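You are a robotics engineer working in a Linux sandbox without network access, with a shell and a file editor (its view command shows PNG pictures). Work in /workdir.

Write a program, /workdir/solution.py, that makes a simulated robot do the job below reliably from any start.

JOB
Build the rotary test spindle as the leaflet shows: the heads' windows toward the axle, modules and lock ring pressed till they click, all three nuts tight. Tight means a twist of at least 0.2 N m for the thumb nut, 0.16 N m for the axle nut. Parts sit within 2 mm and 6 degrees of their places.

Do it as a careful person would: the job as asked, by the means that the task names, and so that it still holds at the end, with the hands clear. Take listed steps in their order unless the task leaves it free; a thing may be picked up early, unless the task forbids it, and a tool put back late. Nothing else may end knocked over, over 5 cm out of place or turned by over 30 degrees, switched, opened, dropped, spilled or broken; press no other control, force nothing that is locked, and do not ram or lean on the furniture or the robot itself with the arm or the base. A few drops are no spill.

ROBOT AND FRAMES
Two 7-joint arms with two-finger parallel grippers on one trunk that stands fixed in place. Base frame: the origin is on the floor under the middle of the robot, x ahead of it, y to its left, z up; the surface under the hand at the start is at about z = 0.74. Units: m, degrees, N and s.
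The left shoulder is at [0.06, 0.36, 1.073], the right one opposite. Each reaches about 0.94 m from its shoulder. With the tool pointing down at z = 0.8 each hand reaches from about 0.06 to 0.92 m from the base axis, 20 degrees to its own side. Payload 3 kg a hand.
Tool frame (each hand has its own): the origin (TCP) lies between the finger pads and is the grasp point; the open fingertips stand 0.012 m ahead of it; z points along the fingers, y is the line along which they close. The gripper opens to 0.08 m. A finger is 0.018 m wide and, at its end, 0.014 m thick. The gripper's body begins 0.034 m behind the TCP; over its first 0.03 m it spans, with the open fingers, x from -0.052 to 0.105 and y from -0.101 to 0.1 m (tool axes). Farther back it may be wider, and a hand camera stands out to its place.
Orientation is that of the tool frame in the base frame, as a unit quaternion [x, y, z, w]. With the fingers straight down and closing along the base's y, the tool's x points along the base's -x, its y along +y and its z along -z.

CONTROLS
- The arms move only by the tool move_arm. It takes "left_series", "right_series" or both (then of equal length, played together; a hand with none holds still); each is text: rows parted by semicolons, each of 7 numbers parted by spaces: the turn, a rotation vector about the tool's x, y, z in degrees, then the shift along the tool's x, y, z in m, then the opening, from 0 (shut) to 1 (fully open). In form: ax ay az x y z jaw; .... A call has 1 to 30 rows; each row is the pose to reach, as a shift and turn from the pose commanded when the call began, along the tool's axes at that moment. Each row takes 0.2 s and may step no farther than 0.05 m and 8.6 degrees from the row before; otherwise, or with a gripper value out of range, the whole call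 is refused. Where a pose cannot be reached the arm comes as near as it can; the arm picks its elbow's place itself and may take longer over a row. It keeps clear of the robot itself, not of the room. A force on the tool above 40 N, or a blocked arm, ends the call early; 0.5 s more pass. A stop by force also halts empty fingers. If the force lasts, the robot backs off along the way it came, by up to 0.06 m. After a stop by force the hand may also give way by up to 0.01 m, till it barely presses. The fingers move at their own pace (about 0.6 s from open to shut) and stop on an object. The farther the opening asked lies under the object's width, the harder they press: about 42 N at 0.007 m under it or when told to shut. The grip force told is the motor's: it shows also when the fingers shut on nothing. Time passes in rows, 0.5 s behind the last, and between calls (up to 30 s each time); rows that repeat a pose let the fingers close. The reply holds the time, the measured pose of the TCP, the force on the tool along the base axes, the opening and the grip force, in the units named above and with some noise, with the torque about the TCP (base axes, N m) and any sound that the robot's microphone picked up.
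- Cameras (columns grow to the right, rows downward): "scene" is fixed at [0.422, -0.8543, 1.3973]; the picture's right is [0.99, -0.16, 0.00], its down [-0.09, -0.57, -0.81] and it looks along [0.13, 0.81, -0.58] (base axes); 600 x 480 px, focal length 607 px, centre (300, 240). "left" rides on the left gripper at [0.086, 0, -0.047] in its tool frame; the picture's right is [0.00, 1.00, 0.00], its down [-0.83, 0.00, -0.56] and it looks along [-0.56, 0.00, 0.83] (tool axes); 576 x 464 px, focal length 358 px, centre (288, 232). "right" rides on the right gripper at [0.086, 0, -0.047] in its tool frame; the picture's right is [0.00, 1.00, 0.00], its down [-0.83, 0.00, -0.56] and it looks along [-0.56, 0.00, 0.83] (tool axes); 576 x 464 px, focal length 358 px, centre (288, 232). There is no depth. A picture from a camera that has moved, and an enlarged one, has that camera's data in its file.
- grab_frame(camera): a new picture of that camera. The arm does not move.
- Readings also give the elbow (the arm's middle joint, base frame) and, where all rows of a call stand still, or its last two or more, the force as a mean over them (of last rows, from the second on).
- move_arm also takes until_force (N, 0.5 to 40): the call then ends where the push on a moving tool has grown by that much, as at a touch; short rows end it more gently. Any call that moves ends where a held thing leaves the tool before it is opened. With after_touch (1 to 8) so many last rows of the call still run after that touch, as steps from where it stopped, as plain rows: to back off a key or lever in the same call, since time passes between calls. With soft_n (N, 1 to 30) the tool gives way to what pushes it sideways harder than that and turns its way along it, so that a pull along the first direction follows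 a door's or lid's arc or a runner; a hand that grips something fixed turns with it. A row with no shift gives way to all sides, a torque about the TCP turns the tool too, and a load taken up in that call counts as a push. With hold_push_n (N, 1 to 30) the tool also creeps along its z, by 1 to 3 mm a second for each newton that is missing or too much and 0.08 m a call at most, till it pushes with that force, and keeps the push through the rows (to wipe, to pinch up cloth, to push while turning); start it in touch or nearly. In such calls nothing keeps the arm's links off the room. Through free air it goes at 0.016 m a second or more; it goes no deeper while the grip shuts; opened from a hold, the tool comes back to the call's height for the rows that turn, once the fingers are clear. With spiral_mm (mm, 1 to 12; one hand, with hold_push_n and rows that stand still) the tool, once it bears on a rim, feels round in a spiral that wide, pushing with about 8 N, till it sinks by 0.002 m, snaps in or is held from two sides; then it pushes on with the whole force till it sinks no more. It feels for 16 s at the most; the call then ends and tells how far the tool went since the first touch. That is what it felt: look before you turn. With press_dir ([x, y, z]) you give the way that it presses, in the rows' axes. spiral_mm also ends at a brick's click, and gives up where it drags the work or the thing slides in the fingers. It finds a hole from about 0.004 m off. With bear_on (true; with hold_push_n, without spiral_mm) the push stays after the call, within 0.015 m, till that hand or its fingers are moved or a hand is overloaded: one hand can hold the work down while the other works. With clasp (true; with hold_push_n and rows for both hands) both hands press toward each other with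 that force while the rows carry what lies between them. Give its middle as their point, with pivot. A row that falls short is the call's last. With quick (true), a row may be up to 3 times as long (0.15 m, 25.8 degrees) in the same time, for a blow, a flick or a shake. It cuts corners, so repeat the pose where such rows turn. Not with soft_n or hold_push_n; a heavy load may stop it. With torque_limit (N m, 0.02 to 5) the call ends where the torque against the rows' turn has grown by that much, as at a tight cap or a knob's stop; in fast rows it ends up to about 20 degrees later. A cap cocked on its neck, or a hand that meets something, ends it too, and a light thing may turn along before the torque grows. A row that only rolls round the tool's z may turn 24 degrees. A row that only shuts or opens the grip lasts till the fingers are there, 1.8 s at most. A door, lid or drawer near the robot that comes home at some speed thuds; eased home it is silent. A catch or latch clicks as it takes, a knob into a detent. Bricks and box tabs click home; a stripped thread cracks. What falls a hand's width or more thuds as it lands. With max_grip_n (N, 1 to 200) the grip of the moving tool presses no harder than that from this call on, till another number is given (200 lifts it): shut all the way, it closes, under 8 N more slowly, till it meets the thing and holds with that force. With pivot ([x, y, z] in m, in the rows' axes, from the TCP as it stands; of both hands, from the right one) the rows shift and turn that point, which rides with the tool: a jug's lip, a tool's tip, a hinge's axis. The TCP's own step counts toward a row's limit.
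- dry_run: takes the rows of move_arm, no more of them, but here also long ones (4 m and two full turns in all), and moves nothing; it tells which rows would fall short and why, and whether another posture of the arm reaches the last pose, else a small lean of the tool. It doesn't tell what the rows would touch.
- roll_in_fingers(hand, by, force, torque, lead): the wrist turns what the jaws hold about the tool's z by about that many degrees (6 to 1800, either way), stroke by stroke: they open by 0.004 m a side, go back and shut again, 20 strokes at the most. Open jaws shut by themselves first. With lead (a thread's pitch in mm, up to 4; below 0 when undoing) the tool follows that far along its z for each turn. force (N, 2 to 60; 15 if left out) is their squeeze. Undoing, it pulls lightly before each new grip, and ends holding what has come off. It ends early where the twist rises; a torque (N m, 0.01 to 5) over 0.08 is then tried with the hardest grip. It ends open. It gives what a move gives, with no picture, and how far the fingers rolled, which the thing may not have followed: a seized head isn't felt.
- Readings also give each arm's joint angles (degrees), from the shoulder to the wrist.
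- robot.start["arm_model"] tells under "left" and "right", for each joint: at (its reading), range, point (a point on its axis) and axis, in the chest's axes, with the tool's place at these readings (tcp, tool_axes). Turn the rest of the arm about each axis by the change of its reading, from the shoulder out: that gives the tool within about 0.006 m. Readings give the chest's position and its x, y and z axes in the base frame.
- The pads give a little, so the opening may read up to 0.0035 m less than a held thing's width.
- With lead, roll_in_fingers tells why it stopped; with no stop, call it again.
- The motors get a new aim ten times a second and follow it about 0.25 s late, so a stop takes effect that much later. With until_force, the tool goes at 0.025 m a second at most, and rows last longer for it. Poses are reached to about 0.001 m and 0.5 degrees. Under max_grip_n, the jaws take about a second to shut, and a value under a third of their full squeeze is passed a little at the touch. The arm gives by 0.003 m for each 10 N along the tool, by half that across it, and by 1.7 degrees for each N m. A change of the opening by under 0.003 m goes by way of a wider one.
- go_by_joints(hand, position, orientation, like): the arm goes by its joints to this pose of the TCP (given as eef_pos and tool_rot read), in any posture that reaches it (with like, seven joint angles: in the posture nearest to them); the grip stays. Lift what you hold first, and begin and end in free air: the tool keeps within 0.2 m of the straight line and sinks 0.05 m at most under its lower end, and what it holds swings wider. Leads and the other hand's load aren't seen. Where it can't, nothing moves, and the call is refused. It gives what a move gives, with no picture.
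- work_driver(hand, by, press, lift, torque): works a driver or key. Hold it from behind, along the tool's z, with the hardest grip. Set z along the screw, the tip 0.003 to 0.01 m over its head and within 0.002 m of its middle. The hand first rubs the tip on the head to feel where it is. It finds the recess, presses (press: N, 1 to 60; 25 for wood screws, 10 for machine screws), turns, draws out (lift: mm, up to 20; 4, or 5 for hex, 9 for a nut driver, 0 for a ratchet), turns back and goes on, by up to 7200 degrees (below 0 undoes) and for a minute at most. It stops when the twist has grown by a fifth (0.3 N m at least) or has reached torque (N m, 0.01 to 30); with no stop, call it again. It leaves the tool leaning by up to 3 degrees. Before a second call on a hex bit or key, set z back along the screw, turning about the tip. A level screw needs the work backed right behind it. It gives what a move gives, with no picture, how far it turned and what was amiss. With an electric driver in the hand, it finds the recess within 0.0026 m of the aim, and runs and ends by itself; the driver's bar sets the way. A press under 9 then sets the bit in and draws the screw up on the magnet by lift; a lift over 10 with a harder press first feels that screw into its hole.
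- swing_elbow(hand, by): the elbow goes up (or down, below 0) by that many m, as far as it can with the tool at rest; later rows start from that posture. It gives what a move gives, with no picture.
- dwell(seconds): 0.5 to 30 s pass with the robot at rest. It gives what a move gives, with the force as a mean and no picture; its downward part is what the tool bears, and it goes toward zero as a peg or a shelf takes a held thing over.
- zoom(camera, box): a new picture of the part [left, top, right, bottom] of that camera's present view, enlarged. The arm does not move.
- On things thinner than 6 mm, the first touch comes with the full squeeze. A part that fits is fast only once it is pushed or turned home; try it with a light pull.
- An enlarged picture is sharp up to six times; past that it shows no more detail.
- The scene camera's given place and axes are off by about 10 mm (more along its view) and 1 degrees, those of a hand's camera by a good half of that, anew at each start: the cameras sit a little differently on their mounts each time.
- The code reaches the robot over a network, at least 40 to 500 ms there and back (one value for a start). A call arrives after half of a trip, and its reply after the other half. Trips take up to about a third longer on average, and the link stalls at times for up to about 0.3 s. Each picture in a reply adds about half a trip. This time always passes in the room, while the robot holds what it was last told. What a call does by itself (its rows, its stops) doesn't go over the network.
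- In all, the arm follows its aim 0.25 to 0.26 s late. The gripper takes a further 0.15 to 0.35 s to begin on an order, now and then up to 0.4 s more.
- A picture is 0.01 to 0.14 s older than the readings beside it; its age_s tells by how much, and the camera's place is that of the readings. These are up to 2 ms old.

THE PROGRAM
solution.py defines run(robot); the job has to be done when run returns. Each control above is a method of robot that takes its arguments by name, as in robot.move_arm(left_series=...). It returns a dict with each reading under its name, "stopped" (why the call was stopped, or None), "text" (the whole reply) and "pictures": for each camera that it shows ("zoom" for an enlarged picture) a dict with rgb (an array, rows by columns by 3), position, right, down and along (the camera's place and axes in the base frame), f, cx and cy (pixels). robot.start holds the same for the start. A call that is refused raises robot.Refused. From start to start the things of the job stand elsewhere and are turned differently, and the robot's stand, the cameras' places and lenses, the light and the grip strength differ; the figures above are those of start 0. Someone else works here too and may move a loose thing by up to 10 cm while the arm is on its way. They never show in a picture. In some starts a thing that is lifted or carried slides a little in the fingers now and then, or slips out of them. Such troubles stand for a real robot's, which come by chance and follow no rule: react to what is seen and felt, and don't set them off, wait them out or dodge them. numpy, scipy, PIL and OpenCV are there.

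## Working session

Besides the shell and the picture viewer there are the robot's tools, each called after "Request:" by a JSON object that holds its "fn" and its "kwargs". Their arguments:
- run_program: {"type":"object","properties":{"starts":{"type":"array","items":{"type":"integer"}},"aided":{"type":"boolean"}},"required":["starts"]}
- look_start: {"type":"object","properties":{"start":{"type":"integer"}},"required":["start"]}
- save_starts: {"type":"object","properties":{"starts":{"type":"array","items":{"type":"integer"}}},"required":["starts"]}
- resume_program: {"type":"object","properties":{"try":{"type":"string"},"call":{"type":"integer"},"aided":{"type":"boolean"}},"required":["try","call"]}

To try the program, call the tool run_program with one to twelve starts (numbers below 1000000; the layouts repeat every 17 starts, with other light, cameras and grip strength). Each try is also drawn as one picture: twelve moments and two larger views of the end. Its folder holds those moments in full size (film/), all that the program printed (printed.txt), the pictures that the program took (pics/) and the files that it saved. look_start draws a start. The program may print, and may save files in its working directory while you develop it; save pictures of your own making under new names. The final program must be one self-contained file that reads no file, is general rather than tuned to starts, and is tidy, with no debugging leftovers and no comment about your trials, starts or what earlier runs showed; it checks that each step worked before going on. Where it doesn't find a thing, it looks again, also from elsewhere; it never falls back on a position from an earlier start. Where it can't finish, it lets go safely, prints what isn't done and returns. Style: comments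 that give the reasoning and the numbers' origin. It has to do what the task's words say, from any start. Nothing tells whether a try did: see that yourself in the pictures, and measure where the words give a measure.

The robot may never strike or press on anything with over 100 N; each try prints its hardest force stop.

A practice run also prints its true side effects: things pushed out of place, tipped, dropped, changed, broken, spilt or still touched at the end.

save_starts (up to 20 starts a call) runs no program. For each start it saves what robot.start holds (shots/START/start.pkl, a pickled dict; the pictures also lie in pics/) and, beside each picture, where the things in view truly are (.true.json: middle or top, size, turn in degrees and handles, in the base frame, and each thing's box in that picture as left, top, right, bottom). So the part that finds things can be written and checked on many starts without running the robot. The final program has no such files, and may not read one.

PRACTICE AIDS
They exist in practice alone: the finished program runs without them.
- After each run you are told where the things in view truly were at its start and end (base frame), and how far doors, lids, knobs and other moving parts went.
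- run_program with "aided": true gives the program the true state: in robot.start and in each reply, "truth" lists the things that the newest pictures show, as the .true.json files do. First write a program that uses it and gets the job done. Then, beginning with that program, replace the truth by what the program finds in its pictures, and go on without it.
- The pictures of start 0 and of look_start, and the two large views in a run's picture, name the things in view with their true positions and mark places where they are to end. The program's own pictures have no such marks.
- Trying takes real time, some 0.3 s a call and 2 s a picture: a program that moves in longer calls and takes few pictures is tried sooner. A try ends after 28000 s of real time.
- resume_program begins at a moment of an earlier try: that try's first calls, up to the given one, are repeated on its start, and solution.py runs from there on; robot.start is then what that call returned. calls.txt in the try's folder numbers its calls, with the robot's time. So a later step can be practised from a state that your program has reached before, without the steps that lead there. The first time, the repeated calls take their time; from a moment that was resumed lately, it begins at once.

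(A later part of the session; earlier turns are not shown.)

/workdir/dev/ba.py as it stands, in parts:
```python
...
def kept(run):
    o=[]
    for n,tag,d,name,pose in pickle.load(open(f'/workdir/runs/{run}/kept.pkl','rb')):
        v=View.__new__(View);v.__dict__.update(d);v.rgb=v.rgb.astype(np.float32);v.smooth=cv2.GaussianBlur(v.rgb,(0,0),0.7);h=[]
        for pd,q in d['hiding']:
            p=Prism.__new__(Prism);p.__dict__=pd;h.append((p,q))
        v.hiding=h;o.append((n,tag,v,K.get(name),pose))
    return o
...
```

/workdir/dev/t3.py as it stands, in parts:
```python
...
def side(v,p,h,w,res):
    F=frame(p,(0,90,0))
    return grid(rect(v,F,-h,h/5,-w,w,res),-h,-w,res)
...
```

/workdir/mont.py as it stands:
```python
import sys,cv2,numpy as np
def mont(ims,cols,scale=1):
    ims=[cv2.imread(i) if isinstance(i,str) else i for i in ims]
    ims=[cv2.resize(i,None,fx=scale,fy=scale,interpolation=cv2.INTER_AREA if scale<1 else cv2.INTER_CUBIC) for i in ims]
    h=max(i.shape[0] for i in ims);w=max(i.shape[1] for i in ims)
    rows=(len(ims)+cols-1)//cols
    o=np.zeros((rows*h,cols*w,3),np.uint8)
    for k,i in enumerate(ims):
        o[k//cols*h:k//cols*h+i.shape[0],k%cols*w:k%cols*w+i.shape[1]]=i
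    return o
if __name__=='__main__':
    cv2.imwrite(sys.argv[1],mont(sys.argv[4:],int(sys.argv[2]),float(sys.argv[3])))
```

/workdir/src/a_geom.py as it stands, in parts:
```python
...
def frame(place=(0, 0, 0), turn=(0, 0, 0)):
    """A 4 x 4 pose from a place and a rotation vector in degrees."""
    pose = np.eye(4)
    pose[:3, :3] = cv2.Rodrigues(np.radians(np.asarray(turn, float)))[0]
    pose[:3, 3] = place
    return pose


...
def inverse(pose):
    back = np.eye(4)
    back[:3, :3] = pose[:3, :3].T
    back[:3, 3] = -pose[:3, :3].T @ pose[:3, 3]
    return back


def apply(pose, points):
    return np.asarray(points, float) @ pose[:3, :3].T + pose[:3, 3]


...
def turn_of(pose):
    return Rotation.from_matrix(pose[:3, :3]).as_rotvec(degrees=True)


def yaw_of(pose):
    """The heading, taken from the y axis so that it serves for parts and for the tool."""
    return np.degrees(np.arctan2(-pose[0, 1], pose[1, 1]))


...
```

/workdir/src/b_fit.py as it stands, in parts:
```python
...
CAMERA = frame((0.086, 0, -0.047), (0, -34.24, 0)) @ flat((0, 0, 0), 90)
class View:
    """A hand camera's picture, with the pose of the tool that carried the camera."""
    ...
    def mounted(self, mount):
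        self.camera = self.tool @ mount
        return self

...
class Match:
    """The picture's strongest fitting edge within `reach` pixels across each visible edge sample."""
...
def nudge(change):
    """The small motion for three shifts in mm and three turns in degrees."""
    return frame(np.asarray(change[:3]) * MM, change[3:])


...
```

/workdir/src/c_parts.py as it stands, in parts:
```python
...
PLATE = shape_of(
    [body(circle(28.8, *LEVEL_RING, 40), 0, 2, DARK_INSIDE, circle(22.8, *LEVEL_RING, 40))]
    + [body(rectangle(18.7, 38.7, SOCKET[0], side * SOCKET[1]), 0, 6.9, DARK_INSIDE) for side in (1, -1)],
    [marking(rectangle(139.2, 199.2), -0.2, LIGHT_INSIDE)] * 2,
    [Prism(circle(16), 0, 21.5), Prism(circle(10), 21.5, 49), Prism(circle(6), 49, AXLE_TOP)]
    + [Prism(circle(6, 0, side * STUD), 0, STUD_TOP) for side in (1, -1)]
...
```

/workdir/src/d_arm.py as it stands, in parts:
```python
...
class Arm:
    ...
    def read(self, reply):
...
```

View /workdir/v/a.jpg

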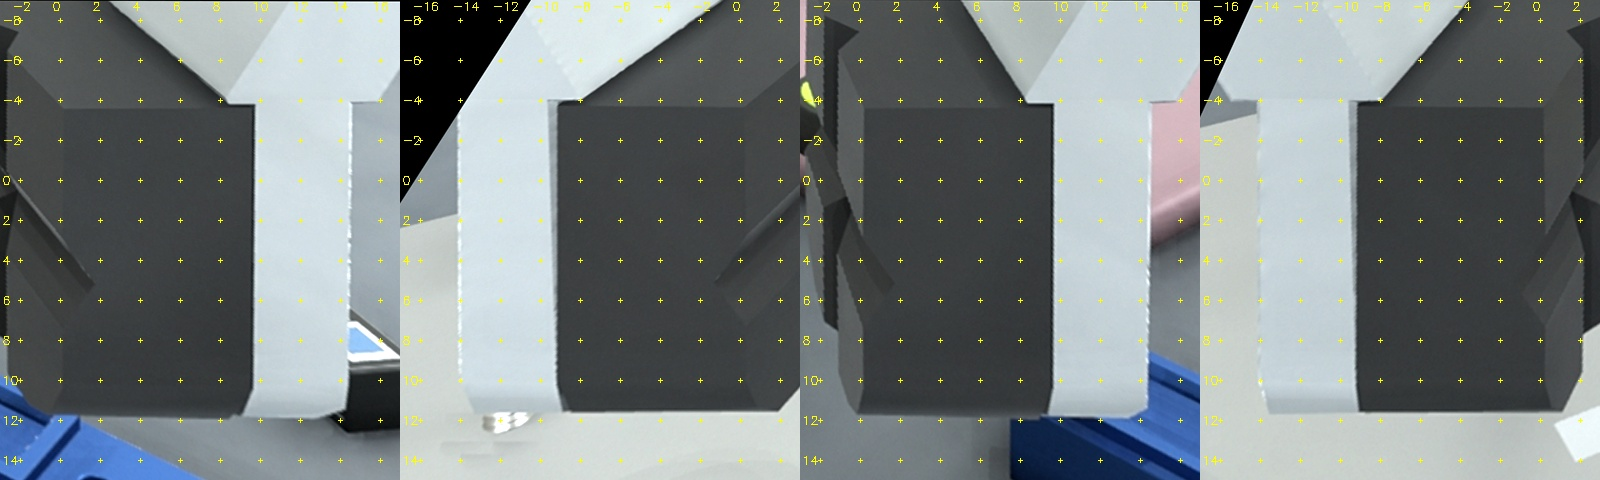

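```bash
cd /workdir && cat > dev/t17.py <<'E'
exec(open('/workdir/dev/ba.py').read())
C=pickle.load(open('/workdir/dev/cal12.pkl','rb'))
for s in(0,1,2,7):
    Ks=kept(f'012_start{s}')
    for side in('left','right'):
        V=[v for n,tag,v,k,p in Ks if tag.split()[0]==side and tag.split()[1] in('near','far','low')];m,P=C[s,side]
        Ms=[Match(v.mounted(m),PLATE,P,3) for v in V]
        def res(x,mask):
            y=np.zeros(len(mask));y[mask]=x;o=[]
            for M in Ms:
                pts=M.points.copy();edge=pts[:,2]<-1e-4
                pts[edge,:2]*=1+y[20:22]/100;pts[~edge,:2]*=1+y[22]/100
                T=M.view.tool.copy();T[:3,:3]=frame(turn=y[16:19])[:3,:3]@T[:3,:3]
                c=apply(inverse(T@m@nudge(y[:6]))@P@nudge(y[6:12]),pts);u=c[:,:2]/c[:,2:]
                q=u*(1+y[15]*(u**2).sum(1,keepdims=True))*(M.view.f+y[12])+M.view.centre+y[13:15]
                o.append(((q-M.found)*M.normals).sum(1)+y[19]*np.where(edge,1,-1))
            return np.concatenate(o)
        for name,idx in(('base',[]),('bloom',[19]),('+f',[19,12]),('+k',[19,12,15]),('+model',[19,12,15,20,21,22]),('+rot',[19,12,15,20,21,22,16,17,18])):
            mask=np.zeros(23,bool);mask[list(range(12))+idx]=1
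            r=least_squares(res,np.zeros(mask.sum()),args=(mask,),loss='cauchy',f_scale=0.3);y=np.zeros(23);y[mask]=r.x
            if s in(1,7) or name in('+model',): print(s,side[0],V[0].f,name,'%.3f'%np.median(np.abs(r.fun)),((P@nudge(y[6:12]))[:3,3]*1e3).round(2),y[idx].round(3))
E
python3 dev/t17.py
```

```text
0 l 358.3 +model 0.177 [659.99 -19.91 755.33] [-0.037 -0.018  0.002  0.162  0.042 -0.025]
0 r 358.3 +model 0.223 [660.27 -20.08 754.88] [0.02  0.189 0.001 0.244 0.023 0.029]
1 l 358.3 base 0.253 [609.88  30.39 755.46] []
1 l 358.3 bloom 0.199 [609.86  30.38 755.48] [0.224]
1 l 358.3 +f 0.190 [609.86  30.37 755.54] [ 0.225 -0.44 ]
1 l 358.3 +k 0.191 [609.86  30.37 755.55] [ 0.224 -0.404 -0.001]
1 l 358.3 +model 0.187 [609.89  30.39 755.58] [ 0.208 -0.523 -0.     0.221  0.09   0.054]
1 l 358.3 +rot 0.175 [610.04  30.19 755.6 ] [ 0.2    0.31  -0.001  0.202  0.043 -0.029 -0.075 -0.061  0.079]
1 r 358.3 base 0.271 [609.82  30.75 754.67] []
1 r 358.3 bloom 0.247 [609.83  30.75 754.66] [0.144]
1 r 358.3 +f 0.235 [609.83  30.76 754.55] [0.146 1.321]
1 r 358.3 +k 0.234 [609.83  30.75 754.56] [0.146 1.31  0.001]
1 r 358.3 +model 0.235 [609.86  30.79 754.6 ] [ 0.122  1.164 -0.     0.168  0.18   0.091]
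1 r 358.3 +rot 0.175 [609.71  30.44 754.59] [ 0.123  0.363 -0.     0.076  0.031 -0.014 -0.119  0.057 -0.117]
2 l 358.3 +model 0.206 [659.56 -20.29 755.85] [ 0.055  0.101 -0.002  0.024  0.043  0.044]
2 r 358.3 +model 0.198 [659.6  -20.17 755.03] [ 0.099 -0.246  0.002  0.037 -0.076  0.036]
7 l 358.3 base 0.356 [609.97 -19.98 753.71] []
7 l 358.3 bloom 0.321 [609.97 -20.   753.6 ] [0.21]
7 l 358.3 +f 0.319 [609.97 -19.98 753.5 ] [0.206 0.559]
7 l 358.3 +k 0.319 [609.97 -19.98 753.49] [ 0.204  0.56  -0.001]
7 l 358.3 +model 0.327 [610.03 -19.99 753.62] [0.184 0.366 0.    0.244 0.211 0.118]
7 l 358.3 +rot 0.228 [609.47 -19.53 753.61] [ 0.196 -1.897  0.001  0.42   0.442  0.391  0.138  0.249  0.294]
7 r 358.3 base 0.224 [610.52 -20.35 754.1 ] []
7 r 358.3 bloom 0.205 [610.52 -20.35 754.02] [0.141]
7 r 358.3 +f 0.205 [610.52 -20.35 754.03] [ 0.142 -0.041]
7 r 358.3 +k 0.207 [610.52 -20.34 754.02] [ 0.141 -0.021 -0.001]
7 r 358.3 +model 0.207 [610.51 -20.37 754.04] [ 0.115  0.08  -0.002  0.054  0.097 -0.067]
7 r 358.3 +rot 0.196 [610.56 -20.05 754.1 ] [ 0.125  0.297  0.     0.072 -0.028 -0.025  0.115 -0.013  0.034]
```

```bash
cd /workdir && python3 - <<'E'
exec(open('/workdir/dev/ba.py').read())
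for s in (0,1,2,3,4,5,6,7):
    S=pickle.load(open(f'shots/{s}/start.pkl','rb'))
    for side in('left','right'):
        v=View(S['pictures'][side],CAMERA);T=frame(S[side+'_eef_pos']);T[:3,:3]=Rotation.from_quat(S[side+'_tool_rot']).as_matrix()
        am=S['arm_model'][side]
        print(s,side[0],S[side+'_tool_rot'],turn_of(v.tool@inverse(T)),(v.tool-T)[:3,3]*1e3,(np.add(am['tcp'],S['chest position'])-T[:3,3])*1e3)
print(S['arm_model']['left'])
D=pickle.load(open('runs/004_start1/D.pkl','rb'))
for d in D:
    v=View(d,CAMERA);T=frame(d['p']);T[:3,:3]=d['R'];print(d['side'][0],round(yaw_of(T)),turn_of(v.tool@inverse(T)),(v.tool-T)[:3,3]*1e3)
E
```

```text
0 l [0.0, 1.0, 0.0, 0.0] [0.063 0.003 0.007] [-1.103  0.563  0.095] [0.  0.1 0.1]
0 r [0.0, 1.0, 0.0, 0.0] [ 0.056  0.002 -0.021] [0.299 0.915 0.097] [-0.1  0.1 -0.1]
1 l [0.0, 1.0, 0.0, 0.0] [ 0.113 -0.005 -0.022] [ 0.204 -0.74   0.107] [ 0.2 -0.3 -0. ]
1 r [0.0, 1.0, 0.0, 0.0] [ 0.106 -0.005 -0.017] [-0.196 -0.139 -0.093] [ 0.  -0.6 -0.1]
2 l [0.0, 1.0, 0.0, 0.0] [-0.073  0.086  0.034] [ 0.229 -1.109 -0.329] [0.1 0.1 0.1]
2 r [0.0, 1.0, 0.0, 0.0] [-0.053  0.094  0.061] [-0.477  0.149 -0.341] [0.1 0.  0.1]
3 l [0.0, 1.0, 0.0, 0.0] [ 0.128 -0.051  0.055] [-0.658  0.488  0.276] [ 0.2 -0.4  0.1]
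3 r [0.0, 1.0, 0.0, 0.0] [ 0.116 -0.055  0.071] [ 0.645  0.601 -0.116] [ 0.1 -0.2  0.1]
4 l [0.0, 1.0, 0.0, 0.0] [ 0.001 -0.02  -0.009] [-1.084 -1.013 -0.07 ] [ 0.1 -0.4  0.1]
4 r [0.0, 1.0, 0.0, 0.0] [ 0.016 -0.017 -0.033] [-0.286  0.563 -0.074] [-0.3 -0.4  0.1]
5 l [0.0, 1.0, 0.0, 0.0] [0.049 0.073 0.024] [ 1.24  -0.225 -0.21 ] [ 0.1 -0.1 -0.2]
5 r [0.0, 1.0, 0.0, 0.0] [0.06  0.065 0.051] [ 0.046 -0.474 -0.298] [-0.1 -0.2 -0.1]
6 l [0.0, 1.0, 0.0, 0.0] [ 0.019 -0.019 -0.019] [1.316 0.387 0.228] [ 0.  -0.1  0.1]
6 r [0.0, 1.0, 0.0, 0.0] [ 0.005 -0.03  -0.017] [ 0.325 -0.622 -0.055] [-0.2 -0.1 -0.1]
7 l [0.0, 1.0, 0.0, 0.0] [-0.072 -0.005  0.044] [1.304 0.607 0.007] [0.1 0.  0.1]
7 r [0.0, 1.0, 0.0, 0.0] [-0.055 -0.001  0.035] [ 0.201 -0.293 -0.198] [-0.2 -0.   0.1]
{'at': [10.19, -17.25, 7.89, 141.62, 2.83, 55.5, 16.14], 'range': [[-164.0, 164.0], [-99.0, 99.0], [-164.0, 164.0], [6.0, 174.0], [-164.0, 164.0], [-33.0, 179.0], [-209.0, 119.0]], 'point': [[0.06, 0.36, 0.0], [0.06, 0.36, 0.0], [-0.0322, 0.3766, 0.3018], [0.0426, 0.3516, 0.326], [0.3903, 0.2469, 0.1765], [0.3903, 0.2469, 0.1765], [0.4749, 0.2225, 0.0695]], 'axis': [[0.0, 0.0, -1.0], [0.1768, 0.9842, 0.0], [0.2919, -0.0524, -0.955], [0.3041, 0.9518, 0.0407], [-0.7918, 0.2288, 0.5663], [0.2776, 0.9607, -0.0001], [0.0, 0.0001, 1.0]], 'slides': [False, False, False, False, False, False, False], 'tcp': [0.4749, 0.2225, -0.0305], 'tool_axes': [[-1.0, -0.0005, 0.0], [-0.0005, 1.0, -0.0001], [0.0, -0.0001, -1.0]]}
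r 0 [ 0.094  0.003 -0.021] [-0.403 -0.154 -0.105]
r -50 [ 0.157 -0.1   -0.147] [-0.335 -0.075 -0.196]
r -100 [ 0.206  0.007 -0.058] [-0.559  0.071 -0.132]
r -60 [ 0.149 -0.004  0.039] [-0.387 -0.051 -0.067]
r 0 [ 0.101  0.014 -0.092] [-0.191  0.064 -0.04 ]
r 60 [ 0.1    0.062 -0.074] [-0.285  0.543  0.077]
r 100 [ 0.083 -0.103 -0.102] [-0.229  0.38   0.242]
r 50 [ 0.036  0.067 -0.1  ] [-0.181  0.153 -0.008]
r 0 [ 0.012 -0.028 -0.056] [-0.13  -0.093 -0.092]
r 0 [ 0.127 -0.015 -0.058] [-0.469 -0.288  0.087]
l 0 [ 0.126 -0.052 -0.109] [ 0.455 -0.998  0.336]
l -50 [0.083 0.033 0.03 ] [ 0.239 -1.185  0.095]
l -100 [ 0.095 -0.004 -0.07 ] [-0.134 -1.006  0.091]
l -60 [ 0.121 -0.028 -0.082] [ 0.132 -1.249 -0.171]
l 0 [ 0.072  0.043 -0.153] [ 0.413 -1.101 -0.082]
l 60 [ 0.074  0.01  -0.108] [ 0.184 -0.529  0.208]
l 100 [ 0.117 -0.05  -0.091] [-0.065 -0.567  0.208]
l 50 [ 0.133  0.009 -0.139] [ 0.384 -0.891 -0.014]
l 0 [ 0.175 -0.127 -0.054] [ 0.211 -0.815  0.369]
l 0 [ 0.052 -0.071 -0.02 ] [ 0.225 -0.913  0.433]
l 0 [0.067 0.031 0.005] [ 0.173 -0.744  0.154]
l 0 [0.177 0.029 0.005] [ 0.174 -0.746  0.057]
l 0 [ 0.076  0.027 -0.084] [ 0.177 -0.914  0.059]
l 0 [ 0.076  0.027 -0.084] [ 0.177 -0.914  0.059]
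l 0 [ 0.076  0.027 -0.081] [ 0.177 -0.91   0.059]
```

```bash
cd /workdir && ls && wc -l src/*.py dev/*.py && cat src/a_geom.py src/b_fit.py
```

```text
dev
mont.py
pics
runs
shots
solution.py
src
start0
v
   71 src/a_geom.py
  403 src/b_fit.py
  124 src/c_parts.py
  209 src/d_arm.py
  149 src/e_see.py
   92 src/f_plan.py
  203 src/g_job.py
   40 dev/ba.py
   26 dev/collect.py
   15 dev/data8.py
    8 dev/kv.py
   23 dev/lib0.py
    8 dev/mk.py
   15 dev/probe1.py
   24 dev/probe2.py
    9 dev/t1.py
   12 dev/t10.py
   29 dev/t11.py
   11 dev/t12.py
   15 dev/t13.py
   11 dev/t14.py
   17 dev/t15.py
   20 dev/t16.py
   21 dev/t17.py
   54 dev/t2.py
   13 dev/t3.py
    3 dev/t4.py
   12 dev/t5.py
    8 dev/t6.py
   37 dev/t7.py
   14 dev/t8.py
   10 dev/t9.py
   61 dev/wrap.py
 1767 total
import itertools

import cv2
import numpy as np
from scipy.spatial.transform import Rotation

MM = 1e-3
UP = np.array([0.0, 0.0, 1.0])


# ------------------------------------------------------------------------- frames

def frame(place=(0, 0, 0), turn=(0, 0, 0)):
    """A 4 x 4 pose from a place and a rotation vector in degrees."""
    pose = np.eye(4)
    pose[:3, :3] = cv2.Rodrigues(np.radians(np.asarray(turn, float)))[0]
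    pose[:3, 3] = place
    return pose


def flat(place, yaw=0.0):
    return frame(place, (0, 0, yaw))


def inverse(pose):
    back = np.eye(4)
    back[:3, :3] = pose[:3, :3].T
    back[:3, 3] = -pose[:3, :3].T @ pose[:3, 3]
    return back


def apply(pose, points):
    return np.asarray(points, float) @ pose[:3, :3].T + pose[:3, 3]


def shifted(pose, by):
    return frame(by) @ pose


def at_height(pose, z):
    return shifted(pose, UP * (z - pose[2, 3]))


def turn_of(pose):
    return Rotation.from_matrix(pose[:3, :3]).as_rotvec(degrees=True)


def yaw_of(pose):
    """The heading, taken from the y axis so that it serves for parts and for the tool."""
    return np.degrees(np.arctan2(-pose[0, 1], pose[1, 1]))


def tilt_of(pose):
    return np.degrees(np.arccos(np.clip(pose[2, 2], -1, 1)))


def wrap(angle, period=360.0):
    return (angle + period / 2) % period - period / 2


def length(vectors):
    return np.linalg.norm(vectors, axis=-1)


def unit(vectors):
    return vectors / np.maximum(length(vectors), 1e-12)[..., None]


def pointing_down(place, yaw=0.0, lean=0.0):
    """A tool pose. Yaw 0 has the camera on the robot's side; a lean swings the fingers away from it."""
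    return flat(place, yaw) @ frame(turn=(0, 180 - lean, 0))


# ------------------------------------------------------------------------- pictures

# The hand camera in the tool frame as the data sheet gives it; the true mount is measured in each run.
CAMERA = frame((0.086, 0, -0.047), (0, -34.24, 0)) @ flat((0, 0, 0), 90)


class View:
    """A hand camera's picture, with the pose of the tool that carried the camera."""

    def __init__(self, picture, mount, offset=0.0):
        self.rgb = np.asarray(picture["rgb"], np.float32)
        self.smooth = cv2.GaussianBlur(self.rgb, (0, 0), 0.7)
        self.f = float(picture["f"])
        # The given centre counts from the picture's corner, array indices from a pixel's middle.
        self.centre = np.array([picture["cx"], picture["cy"]]) - 0.5
        self.size = np.array(self.rgb.shape[1::-1])
        told = frame(np.subtract(picture["position"], offset))
        axes = np.column_stack([picture["right"], picture["down"], picture["along"]])
        told[:3, :3] = Rotation.from_matrix(axes).as_matrix()
        self.tool = told @ inverse(CAMERA)
        self.camera = self.tool @ mount
        self.hiding = []

    def mounted(self, mount):
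        self.camera = self.tool @ mount
        return self

    def hidden(self, points, grown=0.0):
        """Which of these points lie behind something that is known to be in the way."""
        hidden = np.zeros(len(points), bool)
        for prism, pose in self.hiding:
            back = inverse(pose)
            hidden |= prism.hides(apply(back, points), apply(back, self.camera[:3, 3]), grown)
        return hidden

    def unhidden(self, points):
        return points[~self.hidden(points)]

    def pixels(self, seen):
        """Pixels of points in the camera's own frame."""
        return seen[..., :2] / np.maximum(seen[..., 2:], 1e-3) * self.f + self.centre

    def project(self, points):
        return self.pixels(apply(inverse(self.camera), points))

    def on_plane(self, pixels, z):
        """Where the rays through these pixels meet the level plane at z."""
        slopes = (np.asarray(pixels, float) - self.centre) / self.f
        rays = slopes @ self.camera[:3, :2].T + self.camera[:3, 2]
        return self.camera[:3, 3] + rays * (z - self.camera[2, 3]) / np.minimum(rays[..., 2:], -1e-3)

    def shows(self, pixels, border=2.0):
        return np.all((pixels > border) & (pixels < self.size - 1 - border), axis=-1)

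    def colours(self, pixels):
        """Colours at a grid (rows by columns by 2) of pixel places."""
        return cv2.remap(self.smooth, pixels.astype(np.float32), None, cv2.INTER_LINEAR,
                         borderMode=cv2.BORDER_REPLICATE)


# ------------------------------------------------------------------------- shapes

def circle(diameter, x=0.0, y=0.0, corners=60):
    """Outlines are in mm and run counter-clockwise."""
    angles = np.arange(corners) * 2 * np.pi / corners
    return np.column_stack([x + diameter / 2 * np.cos(angles), y + diameter / 2 * np.sin(angles)])


def rectangle(long, wide, x=0.0, y=0.0):
    return np.array([[1, 1], [-1, 1], [-1, -1], [1, -1]]) * [long / 2, wide / 2] + [x, y]


def side_normals(outline):
    sides = unit(np.roll(outline, -1, axis=0) - outline)
    return np.column_stack([sides[:, 1], -sides[:, 0]])


def widened(outline, by):
    after = side_normals(outline)
    before = np.roll(after, 1, axis=0)
    return outline + by * (before + after) / (1 + np.sum(before * after, axis=1))[:, None]


def along_outline(outline):
    """Sample points and outward normals: a circle's own corners, or 14 on each straight side."""
    normals = side_normals(outline)
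    if len(outline) > 8:
        return outline, unit(normals + np.roll(normals, 1, axis=0))
    shares = np.linspace(0.1, 0.9, 14)[None, :, None]
    points = outline[:, None] + shares * (np.roll(outline, -1, axis=0) - outline)[:, None]
    return points.reshape(-1, 2), np.repeat(normals, shares.size, axis=0)


def with_z(points, z):
    return np.column_stack([points, np.broadcast_to(z, len(points))]).astype(float)


class Prism:
    """A convex outline drawn out from one height to another (mm), perhaps with a hole through it."""

    def __init__(self, outline, low, high, hole=None):
        self.outline = outline[::max(1, len(outline) // 20)] * MM
        self.low, self.high = low * MM, high * MM
        self.sides = self.half_planes(self.outline)
        self.hole = None if hole is None else self.half_planes(hole * MM)
        self.corners = np.concatenate([with_z(self.outline, z) for z in (self.low, self.high)])
        self.middle = self.corners.mean(axis=0)
        self.radius = length(self.corners - self.middle).max()

    @staticmethod
    def half_planes(outline):
        normals = side_normals(outline)
        return normals, np.sum(normals * outline, axis=1)

    def hides(self, points, eye, grown):
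        """Which sight lines from points to the eye (all in the prism's frame) pass through it."""
        normals, offsets = self.sides
        normals = np.vstack([with_z(normals, 0), UP, -UP])
        offsets = np.r_[offsets, self.high, -self.low] + grown
        rays = eye - points
        rate = rays @ normals.T
        rate[np.abs(rate) < 1e-12] = 1e-12
        crossing = (offsets - points @ normals.T) / rate
        enter = np.maximum(np.where(rate < 0, crossing, 0).max(axis=1), 0)
        leave = np.minimum(np.where(rate > 0, crossing, 1).min(axis=1), 1)
        hidden = enter < leave
        if self.hole is not None:
            normals, offsets = self.hole
            ends = [(points + share[:, None] * rays)[:, :2] @ normals.T < offsets - grown
                    for share in (enter, leave)]
            hidden &= ~np.all(ends, axis=(0, 2))
        return hidden

    def distance(self, points):
        """How far points are outside the farthest face; negative inside."""
        normals, offsets = self.sides
        beside = (points[:, :2] @ normals.T - offsets).max(axis=1)
        return np.maximum(beside, np.maximum(points[:, 2] - self.high, self.low - points[:, 2]))


def clearance(points, solids, enough=0.02):
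    """The least distance from the points to the solids (pairs of prism and pose), up to `enough`."""
    low, high = points.min(axis=0), points.max(axis=0)
    for prism, pose in solids:
        middle = apply(pose, prism.middle)
        if length(np.clip(middle, low, high) - middle) < prism.radius + enough:
            enough = min(enough, prism.distance(apply(inverse(pose), points)).min())
    return enough


# How the colour changes on crossing an edge outward, as weights on red, green and blue.
ANY = (0, 0, 0)
DARK_INSIDE = (0.58, 0.58, 0.58)
LIGHT_INSIDE = (-0.58, -0.58, -0.58)

# An edge sample is a row of six vectors. Its second face is zero where the edge shows whenever
# the first face does; otherwise it is used only as an outline, with just one face toward the eye.
POINT, TANGENT, OUTWARD, FACE, SECOND_FACE, CHANGE = range(6)


def edge_samples(points, tangent, outward, face, second_face, change):
    columns = (points * MM, tangent, outward, face, second_face, change)
    return np.stack([np.broadcast_to(column, points.shape) for column in columns], axis=1).astype(float)


def marking(outline, z, change):
    """The border of a patch on a face that looks up."""
    points, normals = along_outline(outline)
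    outward = with_z(normals, 0)
    return edge_samples(with_z(points, z), np.cross(UP, outward), outward, UP, 0, change)


def rim(outline, z, change, face=UP, hole=False):
    """Where a level face meets an upright wall, used where it stands against the background."""
    points, normals = along_outline(outline)
    wall = with_z(-normals if hole else normals, 0)
    return edge_samples(with_z(points, z), np.cross(UP, wall), wall + face, face, wall, change)


def uprights(outline, low, high, change, count=6):
    """The upright lines of a wall, of which those at its left and right end show."""
    after = np.repeat(with_z(side_normals(outline), 0), count, axis=0)
    before = np.roll(after, count, axis=0)
    heights = np.tile(low + (high - low) * np.linspace(0.15, 0.85, count), len(outline))
    points = with_z(np.repeat(outline, count, axis=0), heights)
    return edge_samples(points, UP, before + after, before, after, change)


def silhouette(outline, low, high, change, hole=None, bevel=0.0):
    """All that may outline a prism. Of a bevelled rim the middle of the bevel is taken."""
    edges = [uprights(outline, low, high, change)]
    for z, face in ((high - bevel / 2, UP), (low + bevel / 2, -UP)):
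        edges.append(rim(widened(outline, -bevel / 2), z, change, face))
        if hole is not None:
            edges.append(rim(widened(hole, bevel / 2), z, change, face, hole=True))
    return np.concatenate(edges)


def moved(edges, pose):
    edges = edges.copy()
    edges[:, :CHANGE] = edges[:, :CHANGE] @ pose[:3, :3].T
    edges[:, POINT] += pose[:3, 3]
    return edges


class Shape:
    """What a thing shows (edges) and what it fills (prisms)."""

    def __init__(self, edges, prisms):
        self.edges = np.concatenate(edges)
        self.prisms = prisms
        points = self.edges[:, POINT]
        self.middle = (points.min(axis=0) + points.max(axis=0)) / 2
        self.radius = length(points - self.middle).max()

    def solids(self, pose):
        return [(prism, pose) for prism in self.prisms]

    def visible(self, view, pose, clipped=True):
        """The edge samples that face the camera, lie in the picture and are not hidden."""
        eye = view.camera[:3, 3]
        sight = apply(inverse(pose), eye) - self.edges[:, POINT]
        first, second = (np.sum(sight * self.edges[:, k], axis=1) > 0 for k in (FACE, SECOND_FACE))
        edges = self.edges[first != second]
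        if clipped:
            edges = edges[view.shows(view.project(apply(pose, edges[:, POINT])), 4)]
        # Own prisms are shrunk, since the edges lie on them; others are grown to keep off their edges.
        # An outline with more of the same thing behind it doesn't show either.
        own_eye = apply(inverse(pose), eye)
        for prism in self.prisms:
            beyond = edges[:, SECOND_FACE].any(axis=1)[:, None] * (edges[:, POINT] - own_eye)
            edges = edges[~prism.hides(edges[:, POINT] + beyond, own_eye, -0.6 * MM)]
        return edges[~view.hidden(apply(pose, edges[:, POINT]), 0.8 * MM)] if len(edges) else edges


# ------------------------------------------------------------------------- fitting shapes to pictures

GRAIN = 3.0     # grey levels a pixel; a weaker edge may be the camera's grain


class Match:
    """The picture's strongest fitting edge within `reach` pixels across each visible edge sample."""

    STEP = 0.5      # pixels between colour samples

    def __init__(self, view, shape, pose, reach, weakest=GRAIN):
        edges = shape.visible(view, pose)
        self.view, self.expected = view, len(edges)
        self.points, self.normals, self.found = np.zeros((0, 3)), np.zeros((0, 2)), np.zeros((0, 2))
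        if not len(edges):
            return
        at, ahead, outside = (view.project(apply(pose, edges[:, POINT] + step))
                              for step in (0, 0.1 * MM * edges[:, TANGENT], 0.1 * MM * edges[:, OUTWARD]))
        tangents = unit(ahead - at)
        normals = tangents[:, ::-1] * [1, -1]
        normals *= np.where(np.sum(normals * (outside - at), axis=1) < 0, -1, 1)[:, None]
        count = int(reach / self.STEP) + 2
        steps = np.arange(-count, count + 1) * self.STEP
        line = at[:, None] + steps[None, :, None] * normals[:, None]
        colours = sum(view.colours(line + aside * tangents[:, None]) for aside in (-1.2, 0, 1.2)) / 3
        slope = (colours[:, 2:] - colours[:, :-2]) / (2 * self.STEP)
        change = edges[:, None, CHANGE]
        strength = np.where(change.any(axis=2), np.sum(slope * change, axis=2), length(slope))
        left, middle, right = strength[:, :-2], strength[:, 1:-1], strength[:, 2:]
        steps = steps[2:-2]
        peaks = np.where((middle >= left) & (middle > right), middle, 0)
        best = np.arange(len(at)), np.argmax(peaks * np.exp(-(steps / reach) ** 2), axis=1)
        bend = np.minimum(left[best] - 2 * middle[best] + right[best], -1e-6)
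        offset = steps[best[1]] + self.STEP * 0.5 * (left[best] - right[best]) / bend
        kept = peaks[best] > weakest
        self.points, self.normals = edges[kept, POINT], normals[kept]
        self.found = (at + offset[:, None] * normals)[kept]

    def misses(self, pose, camera=None):
        """Pixels between the found edges and the shape at this pose."""
        camera = self.view.camera if camera is None else camera
        pixels = self.view.pixels(apply(inverse(camera) @ pose, self.points))
        return np.sum((pixels - self.found) * self.normals, axis=1)


def robust_step(misses, start, scale, spread):
    """The small changes (mm, degrees) near `start` that best cancel `misses`, ignoring stray edges.

    `spread` is how large each change is expected to be; it steadies what the picture leaves open.
    """
    now = misses(start)
    slopes = np.column_stack([(misses(start + 0.01 * step) - now) / 0.01 for step in np.eye(len(start))])
    at_zero = now - slopes @ start
    stiffness = np.diag(np.broadcast_to(scale / np.asarray(spread, float), len(start)) ** 2)
    change = start
    for width in (4 * scale, 2 * scale, scale, scale, scale):
        weighted = slopes.T / (1 + ((at_zero + slopes @ change) / width) ** 2) ** 2
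        change = -np.linalg.solve(weighted @ slopes + stiffness, weighted @ at_zero)
    return change


def nudge(change):
    """The small motion for three shifts in mm and three turns in degrees."""
    return frame(np.asarray(change[:3]) * MM, change[3:])


# Expected changes of a thing that lies flat: it shifts and turns on its support, nothing else.
SLIDING = (20, 20, 1e-4, 1e-4, 1e-4, 20)


def agreement(views, shape, pose, within=0.6 * MM, weakest=GRAIN):
    """The share of the edges that should show and do."""
    hits = expected = 0
    for view in views:
        tolerance = max(1.0, within * view.f / length(pose[:3, 3] - view.camera[:3, 3]))
        match = Match(view, shape, pose, 2 * tolerance, weakest)
        hits += np.sum(np.abs(match.misses(pose)) < tolerance)
        expected += match.expected
    return hits / max(expected, 25)


def fit(views, shape, pose, reaches=(4, 3, 2), spread=SLIDING, axes=None):
    """The pose near the given one at which the shape lies on the pictures' edges.

    The changes are counted along and about `axes`, by default the base's, through the thing.
    """
    axes = frame(pose[:3, 3]) if axes is None else axes
    fixed = inverse(axes) @ pose
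    change = np.zeros(6)
    for reach in reaches:
        matches = [Match(view, shape, pose, reach) for view in views]

        def misses(trial):
            there = axes @ nudge(trial) @ fixed
            return np.concatenate([match.misses(there) for match in matches])

        change = robust_step(misses, change, reach / 3, spread)
        pose = axes @ nudge(change) @ fixed
    return pose


class TopView:
    """A picture laid flat on the level plane through `middle`: rows run along x, columns along y."""

    def __init__(self, view, middle, radius, cell):
        self.view, self.cell, self.z = view, cell, middle[2]
        count = int(np.ceil(radius / cell))
        self.corner = np.asarray(middle[:2]) - count * cell
        self.points = self.place(np.moveaxis(np.indices((2 * count + 1,) * 2), 0, -1))
        pixels = view.project(self.points)
        self.seen = view.shows(pixels)
        # Where a cell spans several pixels they are averaged first.
        span = cell * view.f / length(middle - view.camera[:3, 3])
        picture = cv2.GaussianBlur(view.rgb, (0, 0), max(0.4 * span, 0.3))
        self.rgb = cv2.remap(picture, pixels.astype(np.float32), None, cv2.INTER_LINEAR,
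                             borderMode=cv2.BORDER_REPLICATE)
        self.fields = {}

    def place(self, cells):
        level = self.corner + np.asarray(cells) * self.cell
        return np.concatenate([level, np.full(level.shape[:-1] + (1,), self.z)], axis=-1)

    def cells(self, points):
        """Where points off the plane appear on it."""
        return (self.view.on_plane(self.view.project(points), self.z)[:, :2] - self.corner) / self.cell

    def directions(self, change):
        """The way that this colour change runs, as complex numbers of size 1 at clear edges.

        For a change of either sign the angle is doubled, which makes opposite ways the same.
        """
        if change not in self.fields:
            shade = cv2.GaussianBlur(self.rgb @ np.float32(change if any(change) else DARK_INSIDE), (0, 0), 0.7)
            along_x, along_y = np.gradient(shade)
            field = (along_x + 1j * along_y) * self.seen
            field /= np.sqrt(np.abs(field) ** 2 + 6.0 ** 2)
            self.fields[change] = field if any(change) else field ** 2
        return self.fields[change]


def sweep(view, shape, poses, radius, cell):
    """Slides each pose (all at about one place) up to `radius` over the plane; gives the best score and pose."""
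    middle = apply(poses[0], shape.middle)
    top = TopView(view, middle, radius + 2 * shape.radius, cell)
    steps = int(radius / cell)
    best = (-1.0, poses[0])
    for pose in poses:
        edges = moved(shape.visible(view, pose, clipped=False), pose)
        edges = edges[::max(1, len(edges) // 70)]
        if not len(edges):
            continue
        at, ahead, outside = (top.cells(edges[:, POINT] + step) @ [1, 1j]
                              for step in (0, 0.1 * MM * edges[:, TANGENT], 0.1 * MM * edges[:, OUTWARD]))
        normals = 1j * np.exp(1j * np.angle(ahead - at))
        normals *= np.where((np.conj(normals) * (outside - at)).real < 0, -1, 1)
        firsts = np.rint(np.column_stack([at.real, at.imag])).astype(int) - steps
        firsts = np.clip(firsts, 0, len(top.rgb) - 2 * steps - 1)
        total = np.zeros((2 * steps + 1,) * 2, np.complex64)
        for (row, column), normal, change in zip(firsts, normals, map(tuple, edges[:, CHANGE])):
            weight = np.complex64(np.conj(normal if any(change) else normal ** 2))
            total += weight * top.directions(change)[row:row + len(total), column:column + len(total)]
        peak = np.unravel_index(np.argmax(total.real), total.shape)
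        score = total.real[peak] / max(len(edges), 25)
        if score > best[0]:
            best = (score, shifted(pose, np.r_[(np.array(peak) - steps) * cell, 0]))
    return best
```

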